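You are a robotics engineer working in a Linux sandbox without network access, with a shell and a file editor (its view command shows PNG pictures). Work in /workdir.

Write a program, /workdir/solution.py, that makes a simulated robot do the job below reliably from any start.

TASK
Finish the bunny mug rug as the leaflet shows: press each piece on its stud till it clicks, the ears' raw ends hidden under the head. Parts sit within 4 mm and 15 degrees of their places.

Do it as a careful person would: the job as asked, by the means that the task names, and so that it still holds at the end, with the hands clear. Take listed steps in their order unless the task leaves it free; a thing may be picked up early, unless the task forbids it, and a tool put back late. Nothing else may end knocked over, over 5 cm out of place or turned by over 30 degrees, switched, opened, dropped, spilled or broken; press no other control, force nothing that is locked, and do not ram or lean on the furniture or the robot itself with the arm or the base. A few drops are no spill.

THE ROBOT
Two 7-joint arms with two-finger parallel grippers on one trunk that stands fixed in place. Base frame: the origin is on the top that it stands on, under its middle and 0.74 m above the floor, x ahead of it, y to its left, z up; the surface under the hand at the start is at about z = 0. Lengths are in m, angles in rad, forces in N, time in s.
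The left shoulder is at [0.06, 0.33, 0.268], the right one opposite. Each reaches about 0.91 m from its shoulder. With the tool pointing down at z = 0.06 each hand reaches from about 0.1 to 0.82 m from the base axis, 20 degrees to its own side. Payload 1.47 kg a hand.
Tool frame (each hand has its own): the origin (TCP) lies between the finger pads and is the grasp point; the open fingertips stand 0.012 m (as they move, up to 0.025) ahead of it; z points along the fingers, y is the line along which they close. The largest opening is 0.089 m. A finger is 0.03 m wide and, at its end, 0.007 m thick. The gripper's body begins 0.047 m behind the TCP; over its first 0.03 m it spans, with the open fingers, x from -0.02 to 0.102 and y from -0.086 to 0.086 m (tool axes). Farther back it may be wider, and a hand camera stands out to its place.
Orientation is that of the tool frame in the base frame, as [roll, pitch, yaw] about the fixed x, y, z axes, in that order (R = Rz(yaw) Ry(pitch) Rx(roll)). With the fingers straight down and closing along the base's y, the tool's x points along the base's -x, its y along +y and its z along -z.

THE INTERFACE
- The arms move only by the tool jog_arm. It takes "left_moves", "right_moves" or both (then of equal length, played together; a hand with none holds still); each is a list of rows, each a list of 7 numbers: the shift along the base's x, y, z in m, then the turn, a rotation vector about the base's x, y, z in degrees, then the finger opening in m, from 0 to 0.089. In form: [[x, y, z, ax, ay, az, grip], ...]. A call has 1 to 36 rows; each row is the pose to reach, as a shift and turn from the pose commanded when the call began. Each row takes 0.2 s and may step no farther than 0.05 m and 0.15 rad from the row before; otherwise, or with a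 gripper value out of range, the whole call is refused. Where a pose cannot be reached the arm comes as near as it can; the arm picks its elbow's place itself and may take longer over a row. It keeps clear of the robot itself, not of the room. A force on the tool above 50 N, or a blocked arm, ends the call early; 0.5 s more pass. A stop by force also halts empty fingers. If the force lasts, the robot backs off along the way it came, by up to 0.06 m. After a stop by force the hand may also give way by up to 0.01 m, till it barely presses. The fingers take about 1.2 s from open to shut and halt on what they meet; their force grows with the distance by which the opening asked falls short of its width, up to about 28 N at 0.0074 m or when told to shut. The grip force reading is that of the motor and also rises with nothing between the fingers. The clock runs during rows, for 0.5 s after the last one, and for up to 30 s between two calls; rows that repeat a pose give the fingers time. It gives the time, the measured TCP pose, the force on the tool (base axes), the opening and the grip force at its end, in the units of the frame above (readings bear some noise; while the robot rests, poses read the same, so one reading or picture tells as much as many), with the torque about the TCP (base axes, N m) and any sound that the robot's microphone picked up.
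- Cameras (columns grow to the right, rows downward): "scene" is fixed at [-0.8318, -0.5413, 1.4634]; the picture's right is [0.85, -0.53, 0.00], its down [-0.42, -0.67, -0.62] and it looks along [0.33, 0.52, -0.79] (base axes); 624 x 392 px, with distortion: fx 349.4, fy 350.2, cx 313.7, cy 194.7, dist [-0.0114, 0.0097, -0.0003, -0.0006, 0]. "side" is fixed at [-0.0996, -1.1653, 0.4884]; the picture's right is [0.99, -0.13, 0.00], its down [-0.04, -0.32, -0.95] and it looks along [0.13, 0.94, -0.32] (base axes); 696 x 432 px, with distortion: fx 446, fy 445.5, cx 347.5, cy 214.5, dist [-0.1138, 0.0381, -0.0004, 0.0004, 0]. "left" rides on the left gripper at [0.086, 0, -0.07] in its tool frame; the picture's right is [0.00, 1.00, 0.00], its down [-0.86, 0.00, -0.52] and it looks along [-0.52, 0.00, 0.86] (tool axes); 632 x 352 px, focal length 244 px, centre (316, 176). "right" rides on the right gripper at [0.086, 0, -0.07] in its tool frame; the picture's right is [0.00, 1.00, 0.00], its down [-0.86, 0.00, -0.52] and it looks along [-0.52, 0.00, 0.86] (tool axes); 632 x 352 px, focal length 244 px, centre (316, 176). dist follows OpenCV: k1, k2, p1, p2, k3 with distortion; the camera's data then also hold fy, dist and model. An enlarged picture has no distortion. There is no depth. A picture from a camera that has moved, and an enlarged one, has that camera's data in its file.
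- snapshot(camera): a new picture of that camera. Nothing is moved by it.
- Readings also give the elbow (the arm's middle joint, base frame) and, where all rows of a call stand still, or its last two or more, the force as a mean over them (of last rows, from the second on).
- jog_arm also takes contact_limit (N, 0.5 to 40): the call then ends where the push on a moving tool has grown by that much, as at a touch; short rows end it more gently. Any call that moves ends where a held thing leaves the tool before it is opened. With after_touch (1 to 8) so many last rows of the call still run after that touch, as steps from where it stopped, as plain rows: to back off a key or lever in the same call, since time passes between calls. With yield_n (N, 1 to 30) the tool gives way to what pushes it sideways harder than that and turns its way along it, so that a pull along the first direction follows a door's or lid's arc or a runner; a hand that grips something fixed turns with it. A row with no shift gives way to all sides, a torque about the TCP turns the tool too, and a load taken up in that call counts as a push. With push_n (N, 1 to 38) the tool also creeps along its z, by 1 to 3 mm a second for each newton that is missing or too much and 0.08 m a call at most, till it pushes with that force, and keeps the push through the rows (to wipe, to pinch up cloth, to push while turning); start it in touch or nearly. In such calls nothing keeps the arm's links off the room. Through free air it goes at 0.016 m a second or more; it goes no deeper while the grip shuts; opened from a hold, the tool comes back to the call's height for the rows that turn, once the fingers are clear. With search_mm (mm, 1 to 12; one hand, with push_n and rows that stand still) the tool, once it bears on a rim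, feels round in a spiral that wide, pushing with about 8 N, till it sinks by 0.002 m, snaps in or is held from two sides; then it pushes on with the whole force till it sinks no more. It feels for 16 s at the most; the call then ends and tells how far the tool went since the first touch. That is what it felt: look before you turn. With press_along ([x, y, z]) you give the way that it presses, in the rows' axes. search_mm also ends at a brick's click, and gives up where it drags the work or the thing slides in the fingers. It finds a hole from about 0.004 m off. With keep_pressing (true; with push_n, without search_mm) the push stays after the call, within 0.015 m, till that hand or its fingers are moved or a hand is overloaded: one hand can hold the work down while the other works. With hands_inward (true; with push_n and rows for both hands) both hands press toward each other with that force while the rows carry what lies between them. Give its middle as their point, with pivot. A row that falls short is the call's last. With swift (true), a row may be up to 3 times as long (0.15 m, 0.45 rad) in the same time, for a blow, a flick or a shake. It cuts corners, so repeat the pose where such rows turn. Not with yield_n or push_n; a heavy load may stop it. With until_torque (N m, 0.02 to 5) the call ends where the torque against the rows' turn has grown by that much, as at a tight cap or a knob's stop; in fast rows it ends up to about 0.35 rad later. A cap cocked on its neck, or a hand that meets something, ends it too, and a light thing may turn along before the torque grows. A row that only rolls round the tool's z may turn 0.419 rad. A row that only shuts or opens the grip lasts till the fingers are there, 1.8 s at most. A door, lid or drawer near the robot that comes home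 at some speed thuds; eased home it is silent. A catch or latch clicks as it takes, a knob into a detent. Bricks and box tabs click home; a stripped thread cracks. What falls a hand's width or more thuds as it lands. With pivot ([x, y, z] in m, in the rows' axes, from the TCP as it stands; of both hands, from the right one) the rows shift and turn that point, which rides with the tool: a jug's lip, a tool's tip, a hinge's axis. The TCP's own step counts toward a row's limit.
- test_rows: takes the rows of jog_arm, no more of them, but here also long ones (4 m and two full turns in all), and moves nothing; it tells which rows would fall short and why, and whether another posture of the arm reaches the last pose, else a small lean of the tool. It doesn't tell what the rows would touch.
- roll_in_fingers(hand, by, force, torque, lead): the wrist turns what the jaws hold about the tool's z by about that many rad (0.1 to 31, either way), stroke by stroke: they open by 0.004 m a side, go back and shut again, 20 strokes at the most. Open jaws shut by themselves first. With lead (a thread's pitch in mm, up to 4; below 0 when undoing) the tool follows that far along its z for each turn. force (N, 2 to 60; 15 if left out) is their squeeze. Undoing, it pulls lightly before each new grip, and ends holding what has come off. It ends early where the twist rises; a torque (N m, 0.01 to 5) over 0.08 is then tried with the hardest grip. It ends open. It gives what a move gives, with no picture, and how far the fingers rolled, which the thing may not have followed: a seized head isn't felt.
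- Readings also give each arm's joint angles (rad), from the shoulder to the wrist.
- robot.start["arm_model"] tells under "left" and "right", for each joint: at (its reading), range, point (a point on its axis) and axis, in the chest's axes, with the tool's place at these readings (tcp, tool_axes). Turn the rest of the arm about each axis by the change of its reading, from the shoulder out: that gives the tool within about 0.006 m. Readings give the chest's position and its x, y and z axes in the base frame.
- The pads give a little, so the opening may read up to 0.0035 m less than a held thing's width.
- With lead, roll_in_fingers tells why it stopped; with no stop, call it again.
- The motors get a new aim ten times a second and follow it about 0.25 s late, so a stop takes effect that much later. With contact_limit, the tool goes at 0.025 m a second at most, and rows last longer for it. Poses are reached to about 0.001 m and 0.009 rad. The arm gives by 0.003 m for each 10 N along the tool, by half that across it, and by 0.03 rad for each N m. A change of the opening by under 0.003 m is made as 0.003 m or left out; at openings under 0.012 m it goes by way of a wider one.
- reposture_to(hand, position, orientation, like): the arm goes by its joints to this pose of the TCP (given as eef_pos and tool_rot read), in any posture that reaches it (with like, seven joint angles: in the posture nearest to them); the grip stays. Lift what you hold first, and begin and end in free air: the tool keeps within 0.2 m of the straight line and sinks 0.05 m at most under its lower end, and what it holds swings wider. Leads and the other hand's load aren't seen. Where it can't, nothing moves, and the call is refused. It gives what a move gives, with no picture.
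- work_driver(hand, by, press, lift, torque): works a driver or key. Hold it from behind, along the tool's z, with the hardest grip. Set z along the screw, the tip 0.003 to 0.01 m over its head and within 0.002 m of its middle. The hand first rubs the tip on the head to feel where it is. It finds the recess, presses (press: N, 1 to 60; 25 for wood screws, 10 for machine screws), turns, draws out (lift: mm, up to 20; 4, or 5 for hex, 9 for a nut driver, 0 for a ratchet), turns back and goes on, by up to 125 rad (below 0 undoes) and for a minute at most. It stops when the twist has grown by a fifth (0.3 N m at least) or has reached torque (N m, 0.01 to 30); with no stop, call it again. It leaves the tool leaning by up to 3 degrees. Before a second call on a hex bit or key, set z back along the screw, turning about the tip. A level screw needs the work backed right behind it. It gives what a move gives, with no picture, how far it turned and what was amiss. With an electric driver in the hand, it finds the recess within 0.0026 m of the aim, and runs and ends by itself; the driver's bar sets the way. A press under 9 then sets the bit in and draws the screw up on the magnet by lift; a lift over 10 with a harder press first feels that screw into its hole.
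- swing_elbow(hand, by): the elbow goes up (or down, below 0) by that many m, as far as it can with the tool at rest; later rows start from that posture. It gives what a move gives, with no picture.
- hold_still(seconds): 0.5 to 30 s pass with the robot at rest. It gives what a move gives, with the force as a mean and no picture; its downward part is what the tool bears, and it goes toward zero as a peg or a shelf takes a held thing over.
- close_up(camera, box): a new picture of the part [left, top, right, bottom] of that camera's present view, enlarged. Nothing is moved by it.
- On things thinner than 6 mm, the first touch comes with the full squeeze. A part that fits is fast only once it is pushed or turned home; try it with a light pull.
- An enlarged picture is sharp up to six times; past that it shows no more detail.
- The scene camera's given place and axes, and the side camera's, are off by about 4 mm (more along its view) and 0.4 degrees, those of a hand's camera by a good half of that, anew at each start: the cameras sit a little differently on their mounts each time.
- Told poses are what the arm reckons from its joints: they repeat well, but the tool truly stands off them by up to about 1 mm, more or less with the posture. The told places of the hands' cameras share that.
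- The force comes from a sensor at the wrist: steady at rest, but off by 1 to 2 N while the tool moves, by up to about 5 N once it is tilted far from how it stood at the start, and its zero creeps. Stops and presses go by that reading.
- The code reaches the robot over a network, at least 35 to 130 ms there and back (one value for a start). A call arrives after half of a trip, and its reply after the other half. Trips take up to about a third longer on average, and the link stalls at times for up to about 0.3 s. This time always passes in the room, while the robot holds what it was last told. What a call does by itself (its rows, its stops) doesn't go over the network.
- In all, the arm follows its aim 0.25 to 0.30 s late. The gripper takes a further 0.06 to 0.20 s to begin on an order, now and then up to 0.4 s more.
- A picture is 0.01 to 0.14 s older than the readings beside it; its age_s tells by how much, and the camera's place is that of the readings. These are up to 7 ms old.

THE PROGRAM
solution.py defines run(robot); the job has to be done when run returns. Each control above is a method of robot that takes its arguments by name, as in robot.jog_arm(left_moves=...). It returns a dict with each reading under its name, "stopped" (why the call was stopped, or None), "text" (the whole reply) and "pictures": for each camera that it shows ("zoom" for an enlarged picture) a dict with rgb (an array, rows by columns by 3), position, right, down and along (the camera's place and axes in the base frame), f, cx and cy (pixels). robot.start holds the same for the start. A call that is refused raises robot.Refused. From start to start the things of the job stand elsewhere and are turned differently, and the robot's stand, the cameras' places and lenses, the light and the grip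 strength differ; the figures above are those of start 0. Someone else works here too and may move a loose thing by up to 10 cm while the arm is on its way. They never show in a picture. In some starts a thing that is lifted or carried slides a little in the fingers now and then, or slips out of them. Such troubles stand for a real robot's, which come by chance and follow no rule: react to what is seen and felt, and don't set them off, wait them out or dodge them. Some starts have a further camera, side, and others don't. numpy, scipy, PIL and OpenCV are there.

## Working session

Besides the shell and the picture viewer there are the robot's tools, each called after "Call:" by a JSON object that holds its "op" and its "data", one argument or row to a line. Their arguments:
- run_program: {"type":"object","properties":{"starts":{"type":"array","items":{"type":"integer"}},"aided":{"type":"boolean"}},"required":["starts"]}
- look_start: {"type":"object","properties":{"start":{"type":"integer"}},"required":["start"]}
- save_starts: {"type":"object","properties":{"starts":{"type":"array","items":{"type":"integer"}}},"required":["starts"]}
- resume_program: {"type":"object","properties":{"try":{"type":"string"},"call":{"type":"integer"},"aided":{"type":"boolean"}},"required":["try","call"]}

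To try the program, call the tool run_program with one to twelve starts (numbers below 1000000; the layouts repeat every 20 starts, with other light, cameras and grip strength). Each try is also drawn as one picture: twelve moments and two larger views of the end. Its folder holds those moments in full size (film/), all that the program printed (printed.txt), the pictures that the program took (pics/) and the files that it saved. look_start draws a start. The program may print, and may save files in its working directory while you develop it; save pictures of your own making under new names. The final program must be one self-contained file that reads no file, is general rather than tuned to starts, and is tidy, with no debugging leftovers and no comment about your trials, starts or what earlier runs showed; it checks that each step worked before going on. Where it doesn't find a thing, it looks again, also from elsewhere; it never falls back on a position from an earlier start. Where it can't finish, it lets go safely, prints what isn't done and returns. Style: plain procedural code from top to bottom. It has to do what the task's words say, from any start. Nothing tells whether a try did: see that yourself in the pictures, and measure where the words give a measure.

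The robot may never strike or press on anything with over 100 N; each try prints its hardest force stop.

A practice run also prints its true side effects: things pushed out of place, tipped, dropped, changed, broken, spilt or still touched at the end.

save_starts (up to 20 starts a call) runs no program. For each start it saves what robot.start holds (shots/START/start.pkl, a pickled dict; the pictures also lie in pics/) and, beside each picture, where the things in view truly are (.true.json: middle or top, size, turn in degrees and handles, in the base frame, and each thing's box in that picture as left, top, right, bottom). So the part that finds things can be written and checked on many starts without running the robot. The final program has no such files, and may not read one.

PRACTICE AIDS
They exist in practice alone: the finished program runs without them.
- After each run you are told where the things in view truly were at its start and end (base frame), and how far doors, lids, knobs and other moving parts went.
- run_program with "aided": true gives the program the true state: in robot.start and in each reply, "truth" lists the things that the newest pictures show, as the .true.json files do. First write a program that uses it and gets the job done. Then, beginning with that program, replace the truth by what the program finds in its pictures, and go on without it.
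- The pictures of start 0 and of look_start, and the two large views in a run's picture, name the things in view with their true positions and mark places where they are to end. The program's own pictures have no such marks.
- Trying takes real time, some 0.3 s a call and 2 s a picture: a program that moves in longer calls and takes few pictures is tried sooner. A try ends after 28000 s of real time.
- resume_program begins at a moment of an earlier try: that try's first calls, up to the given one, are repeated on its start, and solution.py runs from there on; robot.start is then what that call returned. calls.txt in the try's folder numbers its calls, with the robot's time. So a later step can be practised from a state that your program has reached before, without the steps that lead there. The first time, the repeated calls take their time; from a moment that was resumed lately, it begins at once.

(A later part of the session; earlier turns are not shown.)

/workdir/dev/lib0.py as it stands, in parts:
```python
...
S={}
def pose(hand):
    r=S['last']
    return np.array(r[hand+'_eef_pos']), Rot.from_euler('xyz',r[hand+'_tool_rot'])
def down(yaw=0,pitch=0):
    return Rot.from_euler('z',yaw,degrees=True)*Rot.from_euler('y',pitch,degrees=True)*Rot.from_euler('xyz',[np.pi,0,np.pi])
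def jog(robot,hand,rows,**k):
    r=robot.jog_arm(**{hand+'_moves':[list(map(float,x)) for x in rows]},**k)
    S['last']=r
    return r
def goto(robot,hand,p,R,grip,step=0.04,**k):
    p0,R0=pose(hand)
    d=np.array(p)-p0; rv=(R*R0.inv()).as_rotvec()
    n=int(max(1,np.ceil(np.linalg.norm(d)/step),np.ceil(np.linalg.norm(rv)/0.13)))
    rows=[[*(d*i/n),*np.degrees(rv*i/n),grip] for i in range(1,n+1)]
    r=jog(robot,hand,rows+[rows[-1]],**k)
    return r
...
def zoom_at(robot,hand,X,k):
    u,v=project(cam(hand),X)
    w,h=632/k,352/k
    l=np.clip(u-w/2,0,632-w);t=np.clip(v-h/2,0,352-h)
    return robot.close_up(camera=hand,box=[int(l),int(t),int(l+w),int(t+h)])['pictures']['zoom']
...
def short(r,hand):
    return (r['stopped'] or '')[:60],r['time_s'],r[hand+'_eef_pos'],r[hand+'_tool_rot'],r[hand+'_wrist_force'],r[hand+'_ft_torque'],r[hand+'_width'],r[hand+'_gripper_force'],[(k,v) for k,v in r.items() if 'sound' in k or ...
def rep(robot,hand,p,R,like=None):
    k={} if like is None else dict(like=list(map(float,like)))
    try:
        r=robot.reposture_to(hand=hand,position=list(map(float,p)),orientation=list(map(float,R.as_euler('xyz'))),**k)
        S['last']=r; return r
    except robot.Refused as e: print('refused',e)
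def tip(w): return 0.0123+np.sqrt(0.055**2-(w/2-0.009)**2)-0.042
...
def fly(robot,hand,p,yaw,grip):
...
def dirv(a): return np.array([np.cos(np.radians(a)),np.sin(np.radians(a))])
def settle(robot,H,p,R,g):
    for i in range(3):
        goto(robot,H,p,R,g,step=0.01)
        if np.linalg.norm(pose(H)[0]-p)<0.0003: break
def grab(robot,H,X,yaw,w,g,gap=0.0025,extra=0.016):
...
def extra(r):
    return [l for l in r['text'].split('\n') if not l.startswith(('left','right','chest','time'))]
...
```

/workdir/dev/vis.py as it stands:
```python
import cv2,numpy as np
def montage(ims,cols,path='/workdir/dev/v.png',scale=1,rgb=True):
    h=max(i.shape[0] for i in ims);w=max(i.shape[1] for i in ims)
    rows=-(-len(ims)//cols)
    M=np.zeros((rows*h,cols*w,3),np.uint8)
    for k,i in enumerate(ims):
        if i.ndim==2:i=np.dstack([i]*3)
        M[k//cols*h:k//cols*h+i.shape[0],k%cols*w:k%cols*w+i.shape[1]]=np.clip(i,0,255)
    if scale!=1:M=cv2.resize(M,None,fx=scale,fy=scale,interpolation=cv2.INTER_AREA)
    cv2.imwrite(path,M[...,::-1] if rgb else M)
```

Call:
{"op": "run_program", "data": {
  "starts": [0],
  "aided": true
}}

```text
start 0: the program ran to its end; ended at 176 s after 135 calls; force stops 0; side effects: none; picture: runs/008_start0/film.png
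truly, at the start (base frame, m): padded floral ear middle [0.347, 0.319, 0.008], turned 81.0 degrees; padded floral ear middle [0.25, -0.36, 0.008], turned -135.0 degrees; felt paw middle [0.237, 0.078, 0.008], turned -52.0 degrees; felt paw middle [0.244, -0.227, 0.008], turned -134.0 degrees; dotted bow middle [0.306, 0.221, 0.008], turned 98.0 degrees; felt carrot middle [0.454, -0.411, 0.008], turned 101.0 degrees; felt bunny head middle [0.205, 0.17, 0.01], turned 79.0 degrees; button eye middle [0.503, -0.267, 0.008], turned 88.0 degrees; button eye middle [0.199, -0.085, 0.008], turned 29.0 degrees; button nose middle [0.517, -0.371, 0.008], turned -160.0 degrees; bunny mug rug middle [0.387, -0.03, 0.014], turned -90.0 degrees; leaflet middle [0.677, -0.03, 0.133], turned -90.0 degrees; teal class mat middle [0.382, -0.03, 0.002], turned -90.0 degrees
truly, at the end (base frame, m): padded floral ear middle [0.305, 0.286, 0.008], turned 92.0 degrees; padded floral ear middle [0.25, -0.36, 0.008], turned -135.0 degrees; felt paw middle [0.313, 0.08, 0.015], turned -90.0 degrees; felt paw middle [0.244, -0.227, 0.008], turned -134.0 degrees; dotted bow middle [0.306, 0.221, 0.008], turned 98.0 degrees; felt carrot middle [0.454, -0.411, 0.008], turned 101.0 degrees; felt bunny head middle [0.36, 0.034, 0.028], turned -92.0 degrees; button eye middle [0.368, 0.013, 0.032], turned 92.0 degrees; button eye middle [0.199, -0.085, 0.008], turned 29.0 degrees; button nose middle [0.517, -0.371, 0.008], turned -160.0 degrees; bunny mug rug middle [0.386, -0.009, 0.014], turned -90.0 degrees; teal class mat middle [0.382, -0.03, 0.002], turned -90.0 degrees; leaflet middle [0.677, -0.03, 0.133], turned -90.0 degrees
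14 []
7 [1.2 0.  1. ] [-0.3, -0.3, 6.0] [-0.03, 0.02, 0.0] 0.0514 []
8 [ 1.1  0.1 -0.1] [-0.3, -0.8, 6.2] [0.03, 0.03, 0.0] 0.0514 []
9 [ 1.2  0.  -0.5] [-0.3, -0.8, 6.1] [0.01, 0.04, 0.0] 0.0514 []
10 [ 1.4  0.4 -1.9] [-0.6, -0.7, 6.6] [-0.04, 0.01, -0.01] 0.0514 []
11 [ 1.2  0.3 -3.3] [-0.4, -0.6, 5.8] [-0.01, 0.01, 0.0] 0.0514 []
12 [ 1.3  0.3 -3.3] [-0.2, -0.6, 5.7] [-0.02, 0.01, 0.0] 0.0514 []
13 [ 1.3  0.6 -4.3] [-0.2, -0.6, 5.8] [-0.01, 0.02, 0.0] 0.0514 []
14 [ 1.4  0.5 -5.9] [-0.4, -0.3, 5.6] [-0.02, -0.03, 0.01] 0.0514 []
15 [ 1.3  0.6 -7.2] [0.0, -0.8, 6.4] [0.02, 0.0, 0.01] 0.0514 []
open ('', 132.8, [0.3599, 0.0327, 0.0365], [3.138, 0.002, -1.564], [0.0, -0.1, 0.2], [0.02, 0.0, 0.01], 0.0659, 0.0, []) []
[('felt paw', [0.313, 0.078, 0.015], -90.0, 0, [0.01, 0.021]), ('felt bunny head', [0.36, 0.031, 0.028], -92.0, 14, [0.009, 0.046]), ('bunny mug rug', [0.387, -0.013, 0.014], -90.0, 0, [0.003, 0.025])]
grab ('', 146.1, [0.5028, -0.267, 0.0308], [-3.14, -0.003, 1.569], [-0.1, -0.2, 0.6], [0.04, -0.02, 0.0], 0.0141, 28.1, [])
0 [-0.1 -0.3  6.4] [-0.3, -0.2, -0.1] [0.04, -0.05, 0.0] 0.0141 []
1 [-0.2 -0.5  5.4] [0.3, -0.1, 0.0] [0.03, 0.04, 0.0] 0.0141 []
2 [-0.2 -0.5  4.3] [-0.1, -0.2, 0.2] [0.04, -0.01, 0.01] 0.0141 []
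3 [ 0.  -0.4  3.1] [-0.1, -0.4, 0.2] [0.06, -0.01, 0.0] 0.0141 []
4 [-0.2 -0.6  2.1] [0.1, 0.0, 0.1] [0.01, 0.02, 0.0] 0.0141 []
5 [ 0.  -0.4  1.2] [0.0, 0.1, 0.1] [-0.01, 0.0, 0.01] 0.0141 []
6 [ 0.1 -0.8  0. ] [-0.1, 0.0, 0.2] [0.0, -0.03, 0.01] 0.0141 []
7 [ 0.2 -0.7 -0.6] [0.3, -0.2, 1.3] [-0.01, -0.01, 0.01] 0.0141 []
8 [ 0.4 -0.8 -1. ] [0.3, -0.7, 2.3] [0.01, -0.02, 0.0] 0.0141 []
9 [ 0.4 -0.4 -2.7] [0.5, -0.6, 1.7] [0.03, -0.02, 0.01] 0.0141 []
10 [ 0.5 -0.3 -3.1] [0.3, -0.1, 1.9] [0.02, -0.04, 0.01] 0.0141 []
11 [ 0.6 -0.5 -3.5] [-0.6, -1.0, 4.7] [0.03, 0.04, 0.02] 0.0141 []
12 [ 0.7 -0.4 -3.5] [-0.3, -1.0, 4.7] [0.06, 0.04, 0.01] 0.0141 []
13 [ 0.7 -0.4 -3.7] [-0.2, -0.5, 6.5] [0.07, 0.06, 0.01] 0.0141 []
14 [ 0.9 -0.4 -3.8] [-0.9, -1.2, 8.7] [0.07, 0.05, 0.02] 0.0141 []
15 [ 1.   0.1 -4. ] [-1.1, -2.4, 11.1] [0.07, 0.1, 0.06] 0.0141 []
open ('', 172.9, [0.3677, 0.0132, 0.0548], [-3.14, -0.007, 1.569], [0.0, -0.1, 0.0], [0.01, 0.01, 0.01], 0.0196, 0.0, []) []
[('felt paw', [0.313, 0.08, 0.015], -90.0, 0, [0.01, 0.021]), ('felt bunny head', [0.36, 0.034, 0.028], -92.0, 14, [0.008, 0.047]), ('button eye', [0.368, 0.013, 0.032], 92.0, 14, [0.025, 0.038]), ('bunny mug rug', [0.386, -0.009, 0.014], -90.0, 0, [0.003, 0.025])]
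```

```bash
cd /workdir; cat runs/008_start0/printed.txt | cut -c1-420
```

```text
grab ('', 17.7, [0.3969, 0.3118, 0.0303], [-3.138, 0.005, -0.153], [-0.1, -0.1, 0.3], [0.02, -0.02, 0.0], 0.0, 22.7, [])
0 [-0.2 -0.3  6.1] [0.0, -0.1, 0.3] [0.02, -0.01, 0.0] 0.0 []
1 [ 0.2 -0.4  5. ] [-0.1, -0.4, 0.3] [0.06, -0.01, 0.0] 0.0 []
2 [ 0.  -0.1  4. ] [0.1, -0.1, 0.3] [0.03, 0.01, 0.01] 0.0 []
3 [-0.1 -0.1  3.2] [-0.1, -0.3, 0.1] [0.05, -0.01, 0.01] 0.0 []
4 [-0.1 -0.1  1.9] [0.1, -0.2, 0.2] [0.04, 0.01, 0.01] 0.0 []
5 [ 0.1 -0.   1.7] [0.1, -0.7, 2.1] [0.07, 0.01, 0.0] 0.0 []
6 [ 0.1 -0.   1.6] [-0.2, -0.5, 3.0] [-0.02, 0.0, 0.01] 0.0 []
7 [0.1 0.1 1.6] [-0.7, -1.5, 5.3] [-0.01, 0.01, 0.01] 0.0 []
8 [0.2 0.2 1.5] [-1.1, -2.2, 7.5] [-0.03, 0.05, 0.0] 0.0 []
9 [0.2 0.2 1.5] [-1.1, -1.9, 8.9] [0.02, -0.01, 0.0] 0.0 []
10 [0.3 0.4 1.4] [-1.5, -2.6, 11.1] [-0.03, 0.03, 0.0] 0.0 []
11 [0.5 0.4 1.6] [-1.8, -3.4, 13.5] [-0.05, 0.08, 0.0] 0.0 []
12 [0.6 0.6 1.5] [-2.6, -4.2, 15.6] [-0.09, 0.06, -0.01] 0.0 []
13 [0.8 0.9 1.5] [-3.2, -5.2, 17.8] [-0.1, 0.08, 0.0] 0.0 []
14 [1.  1.  1.2] [-2.9, -4.7, 19.0] [-0.05, 0.05, 0.0] 0.0 []
15 [1.2 1.3 1.2] [-3.6, -5.5, 21.2] [-0.08, 0.05, -0.01] 0.0 []
16 [1.6 1.9 1.3] [-3.7, -6.3, 23.4] [-0.1, 0.14, 0.0] 0.0 []
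17 [1.8 2.1 1.3] [-3.5, -5.4, 24.8] [-0.12, 0.1, -0.01] 0.0 []
18 [1.9 2.5 1.1] [-4.2, -6.2, 26.8] [-0.15, 0.1, -0.01] 0.0 []
19 [2.1 2.8 1. ] [-3.7, -5.7, 27.7] [-0.09, 0.08, -0.02] 0.0 []
open ('', 50.6, [0.3925, 0.0556, 0.0381], [3.134, 0.009, 3.142], [-0.5, -0.1, 0.7], [0.02, 0.01, 0.0], 0.0366, 0.1, []) []
[('bunny mug rug', [0.387, -0.013, 0.014], -90.0, 0, [0.003, 0.025])]
grab ('', 62.8, [0.2371, 0.0781, 0.0308], [-3.14, -0.002, 0.663], [-0.2, -1.3, 1.7], [0.06, 0.02, 0.0], 0.0281, 4.7, [])
0 [0.  0.1 5.3] [-0.3, -0.3, 0.3] [0.05, -0.05, 0.0] 0.0278 []
1 [0.  0.  4.3] [0.0, -0.1, 0.0] [0.02, 0.0, 0.0] 0.0278 []
2 [0.1 0.2 4. ] [-0.2, 0.0, 0.1] [0.01, -0.04, 0.01] 0.0278 []
3 [-0.2  0.1  3.3] [0.0, -0.1, -0.1] [0.02, 0.0, 0.01] 0.0278 []
4 [-0.1  0.   2.2] [-0.1, -0.1, -0.1] [0.02, -0.02, 0.01] 0.0278 []
5 [0.  0.2 2.1] [-0.2, -0.7, 2.5] [0.07, 0.0, 0.02] 0.0278 []
6 [0.  0.2 2.1] [-0.9, -2.0, 5.5] [0.06, 0.04, 0.03] 0.0278 []
7 [0.1 0.2 2. ] [-1.5, -3.2, 7.6] [0.1, 0.05, 0.04] 0.0278 []
8 [0.1 0.3 2. ] [-1.9, -4.1, 9.9] [0.09, 0.12, 0.04] 0.0278 []
9 [0.1 0.5 1.9] [-2.6, -5.1, 11.9] [0.12, 0.11, 0.07] 0.0281 []
10 [0.1 0.5 1.8] [-2.4, -4.7, 13.4] [0.12, 0.1, 0.05] 0.0285 []
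11 [0.3 0.9 2. ] [-3.2, -5.5, 16.2] [0.13, 0.1, 0.04] 0.0281 []
12 [0.3 1.2 1.8] [-3.3, -6.3, 17.7] [0.18, 0.14, 0.06] 0.0285 []
13 [0.1 1.6 1.4] [-3.8, -7.1, 19.4] [0.15, 0.15, 0.07] 0.0292 []
14 [0.1 1.7 1.3] [-4.7, -6.5, 21.2] [0.25, 0.17, 0.06] 0.0296 []
15 [0.1 1.9 1.2] [-5.3, -7.2, 24.1] [0.18, 0.19, 0.06] 0.03 []
open ('', 89.9, [0.314, 0.0794, 0.0384], [-3.129, -0.002, -0.001], [-0.1, -0.3, 0.1], [0.05, -0.01, 0.0], 0.0366, 0.1, []) []
[('felt paw', [0.313, 0.077, 0.015], -90.0, 0, [0.01, 0.021]), ('bunny mug rug', [0.387, -0.013, 0.014], -90.0, 0, [0.003, 0.025])]
grab ('', 102.8, [0.2045, 0.1696, 0.0281], [3.14, 0.007, 1.37], [-0.1, -0.8, 3.7], [-0.03, -0.08, -0.01], 0.0514, 5.2, [])
0 [ 0.5 -0.3  5.9] [0.1, 0.0, 0.0] [0.01, 0.02, 0.0] 0.0511 []
1 [ 0.6 -0.3  5.1] [-0.3, -0.6, 1.9] [0.03, -0.01, 0.01] 0.0514 []
2 [ 0.7 -0.2  4.9] [-0.2, -0.6, 2.5] [-0.01, 0.03, 0.01] 0.0514 []
3 [ 0.9 -0.1  4.7] [-0.9, -1.2, 4.9] [-0.03, 0.01, 0.0] 0.0514 []
4 [ 1.1 -0.2  4.3] [-0.3, -0.5, 5.6] [-0.01, 0.01, 0.01] 0.0514 []
5 [1.3 0.  3.1] [-0.4, -0.5, 5.9] [0.02, 0.02, 0.0] 0.0514 []
6 [1.2 0.1 1.3] [0.2, -0.3, 4.7] [0.04, 0.02, 0.01] 0.0514 []
7 [1.2 0.  1. ] [-0.3, -0.3, 6.0] [-0.03, 0.02, 0.0] 0.0514 []
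8 [ 1.1  0.1 -0.1] [-0.3, -0.8, 6.2] [0.03, 0.03, 0.0] 0.0514 []
9 [ 1.2  0.  -0.5] [-0.3, -0.8, 6.1] [0.01, 0.04, 0.0] 0.0514 []
10 [ 1.4  0.4 -1.9] [-0.6, -0.7, 6.6] [-0.04, 0.01, -0.01] 0.0514 []
11 [ 1.2  0.3 -3.3] [-0.4, -0.6, 5.8] [-0.01, 0.01, 0.0] 0.0514 []
12 [ 1.3  0.3 -3.3] [-0.2, -0.6, 5.7] [-0.02, 0.01, 0.0] 0.0514 []
13 [ 1.3  0.6 -4.3] [-0.2, -0.6, 5.8] [-0.01, 0.02, 0.0] 0.0514 []
14 [ 1.4  0.5 -5.9] [-0.4, -0.3, 5.6] [-0.02, -0.03, 0.01] 0.0514 []
15 [ 1.3  0.6 -7.2] [0.0, -0.8, 6.4] [0.02, 0.0, 0.01] 0.0514 []
open ('', 132.8, [0.3599, 0.0327, 0.0365], [3.138, 0.002, -1.564], [0.0, -0.1, 0.2], [0.02, 0.0, 0.01], 0.0659, 0.0, []) []
[('felt paw', [0.313, 0.078, 0.015], -90.0, 0, [0.01, 0.021]), ('felt bunny head', [0.36, 0.031, 0.028], -92.0, 14, [0.009, 0.046]), ('bunny mug rug', [0.387, -0.013, 0.014], -90.0, 0, [0.003, 0.025])]
grab ('', 146.1, [0.5028, -0.267, 0.0308], [-3.14, -0.003, 1.569], [-0.1, -0.2, 0.6], [0.04, -0.02, 0.0], 0.0141, 28.1, [])
0 [-0.1 -0.3  6.4] [-0.3, -0.2, -0.1] [0.04, -0.05, 0.0] 0.0141 []
1 [-0.2 -0.5  5.4] [0.3, -0.1, 0.0] [0.03, 0.04, 0.0] 0.0141 []
2 [-0.2 -0.5  4.3] [-0.1, -0.2, 0.2] [0.04, -0.01, 0.01] 0.0141 []
3 [ 0.  -0.4  3.1] [-0.1, -0.4, 0.2] [0.06, -0.01, 0.0] 0.0141 []
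4 [-0.2 -0.6  2.1] [0.1, 0.0, 0.1] [0.01, 0.02, 0.0] 0.0141 []
5 [ 0.  -0.4  1.2] [0.0, 0.1, 0.1] [-0.01, 0.0, 0.01] 0.0141 []
6 [ 0.1 -0.8  0. ] [-0.1, 0.0, 0.2] [0.0, -0.03, 0.01] 0.0141 []
7 [ 0.2 -0.7 -0.6] [0.3, -0.2, 1.3] [-0.01, -0.01, 0.01] 0.0141 []
8 [ 0.4 -0.8 -1. ] [0.3, -0.7, 2.3] [0.01, -0.02, 0.0] 0.0141 []
9 [ 0.4 -0.4 -2.7] [0.5, -0.6, 1.7] [0.03, -0.02, 0.01] 0.0141 []
10 [ 0.5 -0.3 -3.1] [0.3, -0.1, 1.9] [0.02, -0.04, 0.01] 0.0141 []
11 [ 0.6 -0.5 -3.5] [-0.6, -1.0, 4.7] [0.03, 0.04, 0.02] 0.0141 []
12 [ 0.7 -0.4 -3.5] [-0.3, -1.0, 4.7] [0.06, 0.04, 0.01] 0.0141 []
13 [ 0.7 -0.4 -3.7] [-0.2, -0.5, 6.5] [0.07, 0.06, 0.01] 0.0141 []
14 [ 0.9 -0.4 -3.8] [-0.9, -1.2, 8.7] [0.07, 0.05, 0.02] 0.0141 []
15 [ 1.   0.1 -4. ] [-1.1, -2.4, 11.1] [0.07, 0.1, 0.06] 0.0141 []
open ('', 172.9, [0.3677, 0.0132, 0.0548], [-3.14, -0.007, 1.569], [0.0, -0.1, 0.0], [0.01, 0.01, 0.01], 0.0196, 0.0, []) []
[('felt paw', [0.313, 0.08, 0.015], -90.0, 0, [0.01, 0.021]), ('felt bunny head', [0.36, 0.034, 0.028], -92.0, 14, [0.008, 0.047]), ('button eye', [0.368, 0.013, 0.032], 92.0, 14, [0.025, 0.038]), ('bunny mug rug', [0.386, -0.009, 0.014], -90.0, 0, [0.003, 0.025])]
```

View /workdir/runs/008_start0/film.png

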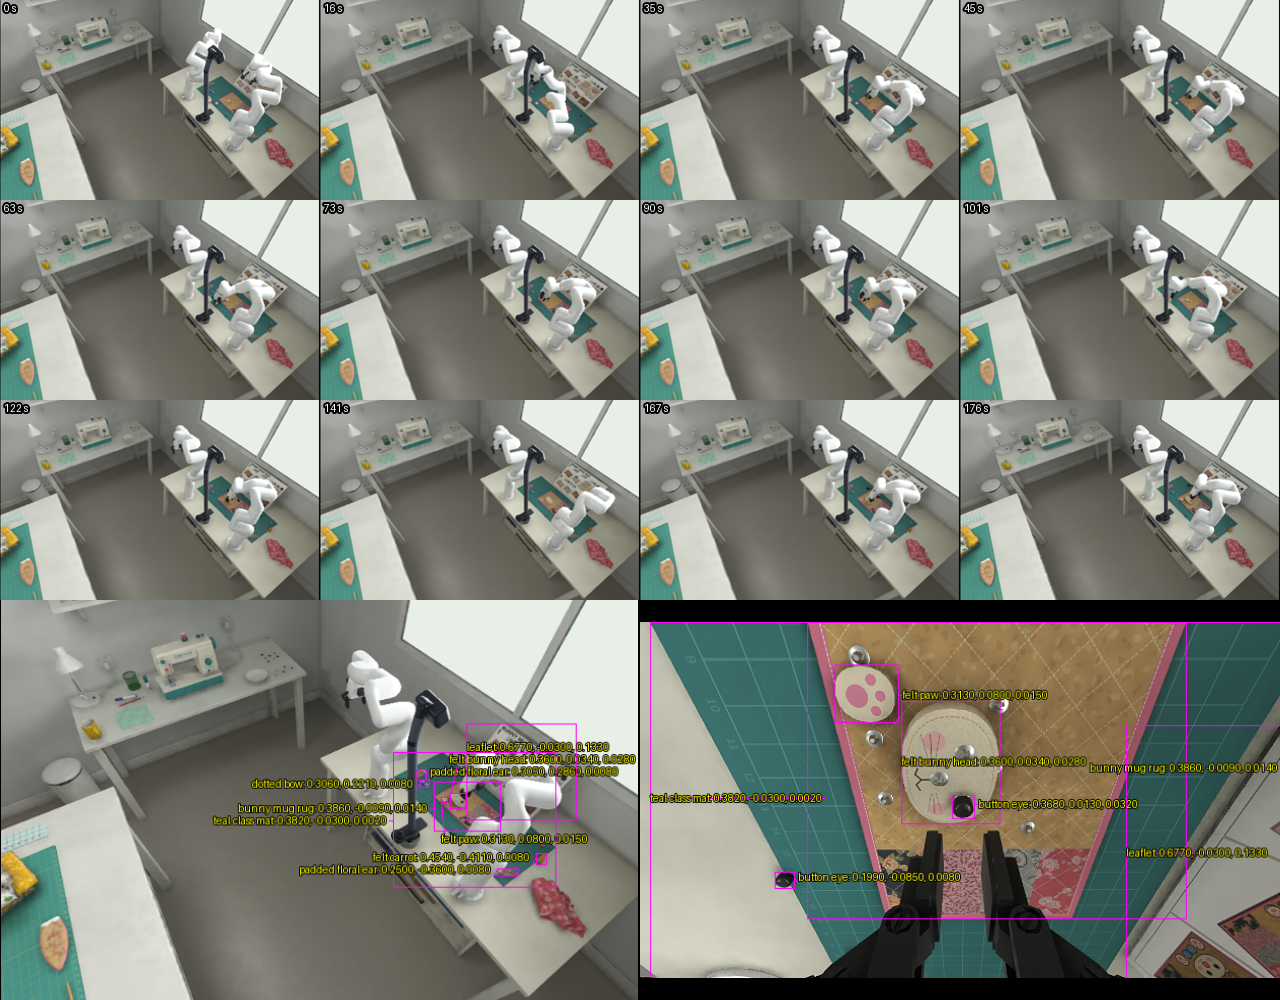

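```bash
cd /workdir; head -20 runs/008_start0/calls.txt | tr '\n' ';'; ls runs/008_start0/pics/*.png; python3 -c "
import sys; sys.path.insert(0,'dev')
from vis import *
import glob
f=sorted(glob.glob('runs/008_start0/pics/*right.png'))[1:]
montage([cv2.imread(x) for x in f],2,rgb=False)
"
```

```text
1 3.6 s reposture_to;2 10.2 s jog_arm;3 11.0 s jog_arm;4 12.3 s jog_arm;5 13.7 s jog_arm;6 14.7 s jog_arm;7 15.7 s jog_arm;8 17.7 s jog_arm;9 18.9 s jog_arm;10 24.3 s jog_arm;11 25.3 s jog_arm;12 26.7 s jog_arm;13 27.7 s jog_arm;14 28.7 s jog_arm;15 29.7 s jog_arm;16 30.7 s jog_arm;17 31.7 s jog_arm;18 32.7 s jog_arm;19 33.7 s jog_arm;20 34.7 s jog_arm;runs/008_start0/pics/000_left.png
runs/008_start0/pics/000_right.png
runs/008_start0/pics/000_scene.png
runs/008_start0/pics/000_side.png
runs/008_start0/pics/045_right.png
runs/008_start0/pics/084_right.png
runs/008_start0/pics/124_right.png
runs/008_start0/pics/161_right.png
```

View /workdir/dev/v.png

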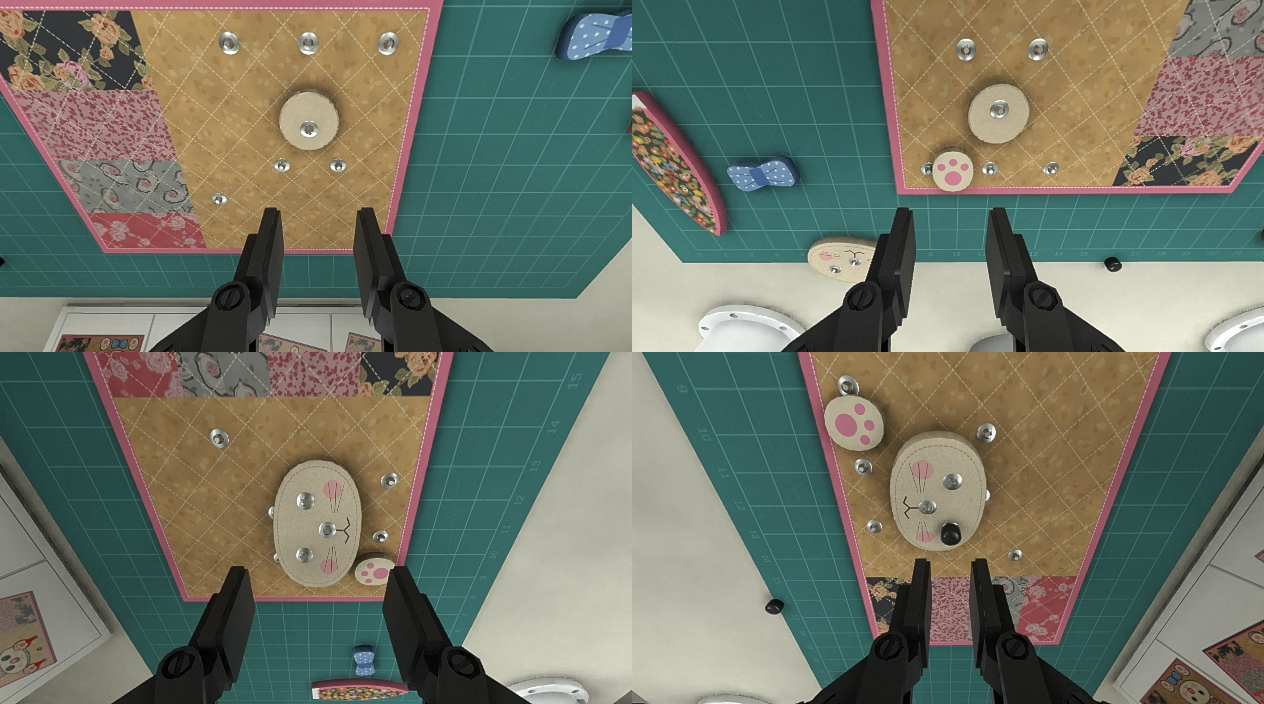

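```bash
cd /workdir; cat dev/lib0.py > solution.py; cat >> solution.py <<'EOF'
def show(robot,tag):
    r=robot.snapshot(camera='scene')
    print(tag,S['last']['time_s'],pose('right')[0],[(t['name'][-3:],t['centre'],t['yaw']) for t in r['truth'] if t['name'][-3:] in('ear','rug')])
def run(robot):
    S['last']=robot.start
    H='right'
    rep(robot,'left',[0.15,0.68,0.3],down(-100),[-1.3,-0.3,0,2.2,0,1.2,0])
    show(robot,'parked')
    rug=np.array([0.3868,-0.0298])
    X=np.array([0.347,0.319])+dirv(171)*(0.0004-0.050)+dirv(261)*-0.0007
    w=0.033;o=w+0.016;yaw=171
    fly(robot,H,[*X,0.10],yaw,o);show(robot,'over')
    z=0.003+0.0025+tip(w)
    goto(robot,H,[*X,z+0.02],down(yaw),o);show(robot,'low')
    settle(robot,H,np.array([*X,z]),down(yaw),o);show(robot,'down')
    robot.snapshot(camera=H)
    r=jog(robot,H,[[0,0,0,0,0,0,0]]*3);print('grab',short(r,H));show(robot,'shut')
    r=goto(robot,H,[*X,0.10],down(yaw),0)
    X=rug+[0.004,0.083];z=0.009+z-0.003;g=0;yaw=0
    fly(robot,H,[*X,0.10],yaw,g);show(robot,'over rug')
    goto(robot,H,[*X,z+0.012],down(yaw),g);show(robot,'low')
    for i in range(4):
        jog(robot,H,[[0,0,-0.001*k,0,0,0,g] for k in range(1,7)]);show(robot,'press')
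EOF
```

```text
(no output)
```

Call:
{"op": "run_program", "data": {
  "starts": [0],
  "aided": true
}}

```text
start 0: the program ran to its end; ended at 35 s after 28 calls; force stops 0; side effects: bunny ear a is still touched; picture: runs/009_start0/film.png
truly, at the start (base frame, m): padded floral ear middle [0.347, 0.319, 0.008], turned 81.0 degrees; padded floral ear middle [0.25, -0.36, 0.008], turned -135.0 degrees; felt paw middle [0.237, 0.078, 0.008], turned -52.0 degrees; felt paw middle [0.244, -0.227, 0.008], turned -134.0 degrees; dotted bow middle [0.306, 0.221, 0.008], turned 98.0 degrees; felt carrot middle [0.454, -0.411, 0.008], turned 101.0 degrees; felt bunny head middle [0.205, 0.17, 0.01], turned 79.0 degrees; button eye middle [0.503, -0.267, 0.008], turned 88.0 degrees; button eye middle [0.199, -0.085, 0.008], turned 29.0 degrees; button nose middle [0.517, -0.371, 0.008], turned -160.0 degrees; bunny mug rug middle [0.387, -0.03, 0.014], turned -90.0 degrees; leaflet middle [0.677, -0.03, 0.133], turned -90.0 degrees; teal class mat middle [0.382, -0.03, 0.002], turned -90.0 degrees
truly, at the end (base frame, m): padded floral ear middle [0.448, 0.057, 0.016], turned -90.0 degrees; padded floral ear middle [0.25, -0.36, 0.008], turned -135.0 degrees; felt paw middle [0.237, 0.078, 0.008], turned -52.0 degrees; felt paw middle [0.244, -0.227, 0.008], turned -134.0 degrees; dotted bow middle [0.306, 0.221, 0.008], turned 98.0 degrees; felt carrot middle [0.454, -0.411, 0.008], turned 101.0 degrees; felt bunny head middle [0.205, 0.17, 0.01], turned 79.0 degrees; button eye middle [0.503, -0.267, 0.008], turned 88.0 degrees; button eye middle [0.199, -0.085, 0.008], turned 29.0 degrees; button nose middle [0.517, -0.371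, 0.008], turned -160.0 degrees; bunny mug rug middle [0.388, -0.029, 0.014], turned -90.0 degrees; teal class mat middle [0.382, -0.03, 0.002], turned -90.0 degrees; leaflet middle [0.677, -0.03, 0.133], turned -90.0 degrees
parked 3.6 [0.4622 0.0163 0.2766] [('ear', [0.347, 0.319, 0.008], 81.0), ('ear', [0.25, -0.36, 0.008], -135.0), ('rug', [0.387, -0.03, 0.014], -90.0)]
over 11.4 [0.3948 0.3101 0.1002] [('ear', [0.347, 0.319, 0.008], 81.0), ('ear', [0.25, -0.36, 0.008], -135.0), ('rug', [0.387, -0.03, 0.014], -90.0)]
low 12.9 [0.3959 0.3116 0.0504] [('ear', [0.347, 0.319, 0.008], 81.0), ('ear', [0.25, -0.36, 0.008], -135.0), ('rug', [0.387, -0.03, 0.014], -90.0)]
down 16.4 [0.3963 0.3124 0.0302] [('ear', [0.347, 0.319, 0.008], 81.0), ('ear', [0.25, -0.36, 0.008], -135.0), ('rug', [0.387, -0.03, 0.014], -90.0)]
grab ('', 18.4, [0.3963, 0.3124, 0.0303], [-3.14, 0.002, -0.154], [-0.2, 0.0, 0.2], [0.0, -0.01, 0.01], 0.0348, 27.4, [])
shut 18.4 [0.3963 0.3124 0.0303] [('ear', [0.346, 0.32, 0.008], 82.0), ('ear', [0.25, -0.36, 0.008], -135.0), ('rug', [0.387, -0.03, 0.014], -90.0)]
over rug 26.1 [0.3904 0.0526 0.1002] [('ear', [0.444, 0.053, 0.078], -90.0), ('ear', [0.25, -0.36, 0.008], -135.0), ('rug', [0.387, -0.03, 0.014], -90.0)]
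low 27.4 [0.3905 0.0535 0.0476] [('ear', [0.444, 0.053, 0.025], -90.0), ('ear', [0.25, -0.36, 0.008], -135.0), ('rug', [0.387, -0.03, 0.014], -90.0)]
press 29.2 [0.391  0.0533 0.0419] [('ear', [0.444, 0.053, 0.019], -90.0), ('ear', [0.25, -0.36, 0.008], -135.0), ('rug', [0.387, -0.03, 0.014], -90.0)]
press 31.1 [0.3911 0.0542 0.0408] [('ear', [0.445, 0.054, 0.017], -90.0), ('ear', [0.25, -0.36, 0.008], -135.0), ('rug', [0.387, -0.03, 0.014], -90.0)]
press 33.0 [0.3925 0.0554 0.0403] [('ear', [0.446, 0.055, 0.017], -90.0), ('ear', [0.25, -0.36, 0.008], -135.0), ('rug', [0.387, -0.029, 0.014], -90.0)]
press 34.9 [0.3938 0.0574 0.0399] [('ear', [0.447, 0.057, 0.016], -90.0), ('ear', [0.25, -0.36, 0.008], -135.0), ('rug', [0.388, -0.029, 0.014], -90.0)]
```

```bash
cd /workdir; cat >> dev/lib0.py <<'EOF'
def find(robot,name,near,cam='right'):
    r=robot.snapshot(camera=cam)
    T=[t for t in r['truth'] if t['name'].endswith(name)]
    return min(T,key=lambda t:np.hypot(t['centre'][0]-near[0],t['centre'][1]-near[1]))
EOF
cat dev/lib0.py > solution.py; cat >> solution.py <<'EOF'
def run(robot):
    S['last']=robot.start
    H='right'
    out=[]
    def rec(tag,p):
        out.append(dict(tag=tag,pic=p,pos=S['last'][H+'_eef_pos'],rot=S['last'][H+'_tool_rot'],w=S['last'][H+'_width']))
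    rep(robot,'left',[0.15,0.68,0.3],down(-100),[-1.3,-0.3,0,2.2,0,1.2,0])
    X=np.array([0.237,0.078])+dirv(38)*0.0004
    g=0.022;yaw=180
    h=grab(robot,H,X,38-180,0.03,g)
    X=np.array([0.312,0.078])
    fly(robot,H,[*X,0.08],yaw,g)
    t=find(robot,'rug',X);print(t)
    X=np.array(t['centre'][:2])+[-0.075,0.108]
    print(find(robot,'paw',X),pose(H)[0])
    z=0.009+h
    for off in (0.005,0.004,0.003,0.002,0.001,0):
        Y=X+[0,-off]
        goto(robot,H,[*Y,z+0.012],down(yaw),g)
        settle(robot,H,np.array([*Y,z+0.0065]),down(yaw),g)
        print('off',off)
        done=False
        for i in range(9):
            r=jog(robot,H,[[-0.0001*(i>1),-0.00015*(i>1),-0.0015,0,0,0,g]]*2)
            print(i,((pose(H)[0]-[*X,z])*1000).round(1),r[H+'_wrist_force'],r[H+'_ft_torque'],r[H+'_width'],extra(r))
            if extra(r): done=True
            if r[H+'_wrist_force'][2]>18: break
        print([(t['centre'],t['yaw'],t['tilt'],t['foot_top_z']) for t in (find(robot,'paw',X),find(robot,'rug',X))])
        rec('press',zoom_at(robot,H,[*X,0.01],3))
        if done: break
    r=jog(robot,H,[[0,0,0.0,0,0,0,0.037]]*3); print('open',short(r,H),extra(r))
    goto(robot,H,[*X,0.10],down(yaw),0.037)
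    print([(t['centre'],t['yaw'],t['tilt'],t['foot_top_z']) for t in (find(robot,'paw',X),find(robot,'rug',X))])
    pickle.dump(out,open('data.pkl','wb'))
EOF
```

```text
(no output)
```

Call:
{"op": "run_program", "data": {
  "starts": [0],
  "aided": true
}}

```text
start 0: the program ran to its end; ended at 99 s after 109 calls; force stops 0; side effects: none; picture: runs/010_start0/film.png
truly, at the start (base frame, m): padded floral ear middle [0.347, 0.319, 0.008], turned 81.0 degrees; padded floral ear middle [0.25, -0.36, 0.008], turned -135.0 degrees; felt paw middle [0.237, 0.078, 0.008], turned -52.0 degrees; felt paw middle [0.244, -0.227, 0.008], turned -134.0 degrees; dotted bow middle [0.306, 0.221, 0.008], turned 98.0 degrees; felt carrot middle [0.454, -0.411, 0.008], turned 101.0 degrees; felt bunny head middle [0.205, 0.17, 0.01], turned 79.0 degrees; button eye middle [0.503, -0.267, 0.008], turned 88.0 degrees; button eye middle [0.199, -0.085, 0.008], turned 29.0 degrees; button nose middle [0.517, -0.371, 0.008], turned -160.0 degrees; bunny mug rug middle [0.387, -0.03, 0.014], turned -90.0 degrees; leaflet middle [0.677, -0.03, 0.133], turned -90.0 degrees; teal class mat middle [0.382, -0.03, 0.002], turned -90.0 degrees
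truly, at the end (base frame, m): padded floral ear middle [0.347, 0.319, 0.008], turned 81.0 degrees; padded floral ear middle [0.25, -0.36, 0.008], turned -135.0 degrees; felt paw middle [0.313, 0.079, 0.017], turned -92.0 degrees; felt paw middle [0.244, -0.227, 0.008], turned -134.0 degrees; dotted bow middle [0.306, 0.221, 0.008], turned 98.0 degrees; felt carrot middle [0.454, -0.411, 0.008], turned 101.0 degrees; felt bunny head middle [0.205, 0.17, 0.01], turned 79.0 degrees; button eye middle [0.503, -0.267, 0.008], turned 88.0 degrees; button eye middle [0.199, -0.085, 0.008], turned 29.0 degrees; button nose middle [0.517, -0.371, 0.008], turned -160.0 degrees; teal class mat middle [0.382, -0.03, 0.002], turned -90.0 degrees; bunny mug rug middle [0.376, -0.04, 0.014], turned -89.0 degrees; leaflet middle [0.677, -0.03, 0.133], turned -90.0 degrees
, -2.5, 17.4] [-0.04, 0.08, 0.01] 0.0259 []
8 [2.4 0.5 4.5] [-0.3, -1.3, 18.5] [-0.03, 0.1, 0.01] 0.0259 []
[([0.314, 0.077, 0.018], -91.0, 5, [0.011, 0.025]), ([0.384, -0.031, 0.014], -90.0, 0, [0.003, 0.025])]
off 0.002
0 [-0.8 -1.3  4.9] [0.3, -0.2, 0.8] [0.05, 0.04, 0.0] 0.0255 []
1 [-0.6 -1.1  4.7] [-0.2, -1.3, 4.4] [0.0, 0.08, 0.01] 0.0255 []
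2 [-0.2 -0.5  4.7] [-0.6, -1.6, 6.1] [-0.05, 0.07, 0.01] 0.0255 []
3 [0.4 0.1 4.4] [-0.8, -1.9, 9.3] [-0.05, 0.08, 0.01] 0.0255 []
4 [0.9 0.4 4.2] [0.2, -1.1, 9.9] [-0.02, 0.1, 0.01] 0.0255 []
5 [1.3 0.6 4. ] [-0.3, -0.9, 11.7] [-0.03, 0.02, 0.0] 0.0255 []
6 [1.6 1.1 3.6] [0.8, -1.6, 15.2] [-0.06, 0.08, 0.0] 0.0255 []
7 [1.8 1.5 3.5] [0.3, -2.3, 17.1] [-0.09, 0.06, 0.0] 0.0255 []
8 [1.9 1.7 3.3] [0.5, -1.2, 17.1] [-0.04, -0.03, 0.03] 0.0252 []
[([0.313, 0.078, 0.018], -90.0, 9, [0.009, 0.026]), ([0.382, -0.034, 0.014], -90.0, 0, [0.003, 0.025])]
off 0.001
0 [-0.2 -0.6  5.5] [0.0, -0.2, 0.1] [0.03, 0.0, 0.0] 0.0255 []
1 [ 0.1 -0.9  3.6] [0.1, -0.2, 0.3] [0.03, 0.01, 0.0] 0.0255 []
2 [-0.2 -0.7  2.8] [0.0, -0.2, 0.4] [0.03, 0.0, 0.01] 0.0255 []
3 [-0.4 -0.9  2.5] [0.1, 0.3, 3.2] [0.03, -0.04, 0.01] 0.0255 []
4 [-0.2 -0.6  2.3] [-1.1, -1.8, 5.9] [-0.04, 0.0, 0.0] 0.0259 []
5 [ 0.  -0.4  2.3] [-0.7, -1.3, 7.2] [0.0, 0.0, 0.0] 0.0259 []
6 [0.6 0.1 2.2] [-1.4, -2.5, 11.4] [-0.08, 0.05, 0.0] 0.0259 []
7 [0.9 0.5 2.1] [-1.1, -2.1, 12.6] [-0.05, 0.03, 0.01] 0.0259 []
8 [1.2 0.6 1.7] [-1.4, -2.1, 15.8] [-0.09, 0.05, 0.0] 0.0259 []
[([0.313, 0.077, 0.017], -91.0, 8, [0.009, 0.025]), ([0.378, -0.038, 0.014], -90.0, 0, [0.003, 0.025])]
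off 0
0 [0.1 0.1 4.9] [0.2, -0.1, 0.0] [0.02, 0.02, 0.01] 0.0255 []
1 [0.1 0.2 2.9] [0.1, -0.2, 0.0] [0.03, 0.01, 0.0] 0.0255 []
2 [0.1 0.3 2.4] [0.1, -0.5, 1.3] [0.06, 0.04, 0.0] 0.0255 []
3 [-0.1  0.2  2.1] [0.3, -0.1, 3.5] [0.06, 0.04, 0.0] 0.0255 []
4 [0.  0.4 2. ] [-0.9, -1.5, 7.8] [-0.07, 0.07, 0.0] 0.0259 []
5 [0.1 0.6 1.9] [-1.3, -2.2, 9.9] [-0.12, 0.11, 0.01] 0.0259 []
6 [0.3 1.  1.8] [-1.6, -3.0, 11.9] [-0.16, 0.16, 0.01] 0.0259 []
7 [0.4 1.2 1.7] [-1.7, -3.3, 15.1] [-0.18, 0.19, 0.01] 0.0259 []
8 [0.5 1.6 1.4] [-2.1, -3.7, 17.3] [-0.26, 0.23, 0.01] 0.0259 []
[([0.312, 0.078, 0.017], -91.0, 8, [0.009, 0.025]), ([0.376, -0.04, 0.014], -89.0, 0, [0.003, 0.025])]
open ('', 97.4, [0.3124, 0.0791, 0.0384], [-3.14, -0.002, 0.002], [0.0, -0.2, 0.1], [0.03, -0.01, 0.0], 0.0374, 0.1, []) []
[([0.313, 0.079, 0.017], -92.0, 6, [0.009, 0.024]), ([0.376, -0.04, 0.014], -89.0, 0, [0.003, 0.025])]
```

```bash
cd /workdir; cat runs/010_start0/printed.txt | cut -c1-220 | head -40
```

```text
grab ('', 14.6, [0.2378, 0.0787, 0.0313], [3.138, -0.004, 0.663], [0.0, -0.4, 0.7], [0.03, -0.02, 0.01], 0.0259, 11.4, [])
{'name': 'bunny mug rug', 'centre': [0.387, -0.03, 0.014], 'size': [0.27, 0.2, 0.022], 'yaw': -90.0, 'tilt': 0, 'foot_top_z': [0.003, 0.025]}
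{'name': 'felt paw', 'centre': [0.311, 0.077, 0.057], 'size': [0.03, 0.034, 0.01], 'yaw': -90.0, 'tilt': 1, 'foot_top_z': [0.051, 0.063]} [0.3123 0.0779 0.0798]
off 0.005
0 [ 0.5 -5.   5.7] [0.1, -0.2, 0.1] [0.03, 0.01, 0.01] 0.0259 []
1 [ 0.6 -4.9  5.3] [-0.1, -0.1, 2.8] [0.04, -0.01, 0.0] 0.0259 []
2 [ 0.7 -4.8  5.2] [-0.5, -1.2, 5.5] [0.05, 0.02, 0.01] 0.0259 []
3 [ 0.8 -4.6  5.3] [-1.0, -1.9, 7.7] [0.02, 0.03, 0.01] 0.0259 []
4 [ 0.9 -4.2  5.3] [-0.7, -2.4, 10.6] [0.03, 0.02, 0.01] 0.0259 []
5 [ 1.2 -3.7  4.9] [-1.5, -2.7, 12.7] [0.02, 0.06, 0.02] 0.0259 []
6 [ 1.3 -3.2  4.8] [-0.5, -3.3, 15.8] [0.0, 0.06, 0.01] 0.0259 []
7 [ 1.7 -2.5  4.8] [-1.9, -3.2, 17.8] [-0.02, 0.08, 0.02] 0.0259 []
8 [ 1.8 -2.1  4.7] [-0.8, -3.8, 19.4] [0.01, 0.08, 0.02] 0.0259 []
[([0.313, 0.074, 0.019], -90.0, 2, [0.012, 0.025]), ([0.387, -0.029, 0.014], -90.0, 0, [0.003, 0.025])]
off 0.004
0 [-0.7 -4.7  5.3] [0.1, -2.0, 4.6] [0.02, 0.0, 0.01] 0.0255 []
1 [-0.2 -4.2  5. ] [-1.4, -2.5, 7.5] [-0.01, 0.02, 0.01] 0.0255 []
2 [ 0.2 -3.7  5. ] [-1.3, -2.4, 10.2] [-0.01, 0.07, 0.02] 0.0255 []
3 [ 0.6 -3.4  4.9] [-1.3, -2.8, 13.4] [0.01, 0.09, 0.02] 0.0255 []
4 [ 0.9 -2.5  5.1] [-0.9, -3.9, 15.5] [-0.05, 0.09, 0.02] 0.0259 []
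5 [ 1.4 -2.   4.9] [-1.7, -3.9, 18.6] [-0.02, 0.13, 0.02] 0.0259 []
[([0.312, 0.075, 0.019], -90.0, 4, [0.012, 0.025]), ([0.386, -0.03, 0.014], -90.0, 0, [0.003, 0.025])]
off 0.003
0 [-0.3 -3.   5.1] [-0.3, -0.3, 0.5] [0.0, 0.0, 0.0] 0.0259 []
1 [-0.1 -2.7  5. ] [-0.9, -1.6, 4.6] [-0.01, 0.04, 0.01] 0.0259 []
2 [ 0.5 -2.2  5. ] [-1.2, -2.3, 6.6] [-0.04, 0.07, 0.01] 0.0259 []
3 [ 0.8 -1.8  4.9] [-1.0, -1.8, 7.8] [-0.01, 0.05, 0.01] 0.0259 []
4 [ 1.  -1.7  4.7] [-0.9, -2.2, 11.0] [0.01, 0.09, 0.01] 0.0259 []
5 [ 1.3 -1.2  4.7] [-1.5, -2.9, 13.1] [-0.03, 0.1, 0.02] 0.0259 []
6 [ 1.7 -0.7  4.7] [-1.1, -2.7, 16.0] [-0.04, 0.12, 0.01] 0.0259 []
7 [2.  0.  4.6] [0.0, -2.5, 17.4] [-0.04, 0.08, 0.01] 0.0259 []
8 [2.4 0.5 4.5] [-0.3, -1.3, 18.5] [-0.03, 0.1, 0.01] 0.0259 []
[([0.314, 0.077, 0.018], -91.0, 5, [0.011, 0.025]), ([0.384, -0.031, 0.014], -90.0, 0, [0.003, 0.025])]
off 0.002
0 [-0.8 -1.3  4.9] [0.3, -0.2, 0.8] [0.05, 0.04, 0.0] 0.0255 []
1 [-0.6 -1.1  4.7] [-0.2, -1.3, 4.4] [0.0, 0.08, 0.01] 0.0255 []
2 [-0.2 -0.5  4.7] [-0.6, -1.6, 6.1] [-0.05, 0.07, 0.01] 0.0255 []
3 [0.4 0.1 4.4] [-0.8, -1.9, 9.3] [-0.05, 0.08, 0.01] 0.0255 []
4 [0.9 0.4 4.2] [0.2, -1.1, 9.9] [-0.02, 0.1, 0.01] 0.0255 []
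5 [1.3 0.6 4. ] [-0.3, -0.9, 11.7] [-0.03, 0.02, 0.0] 0.0255 []
```

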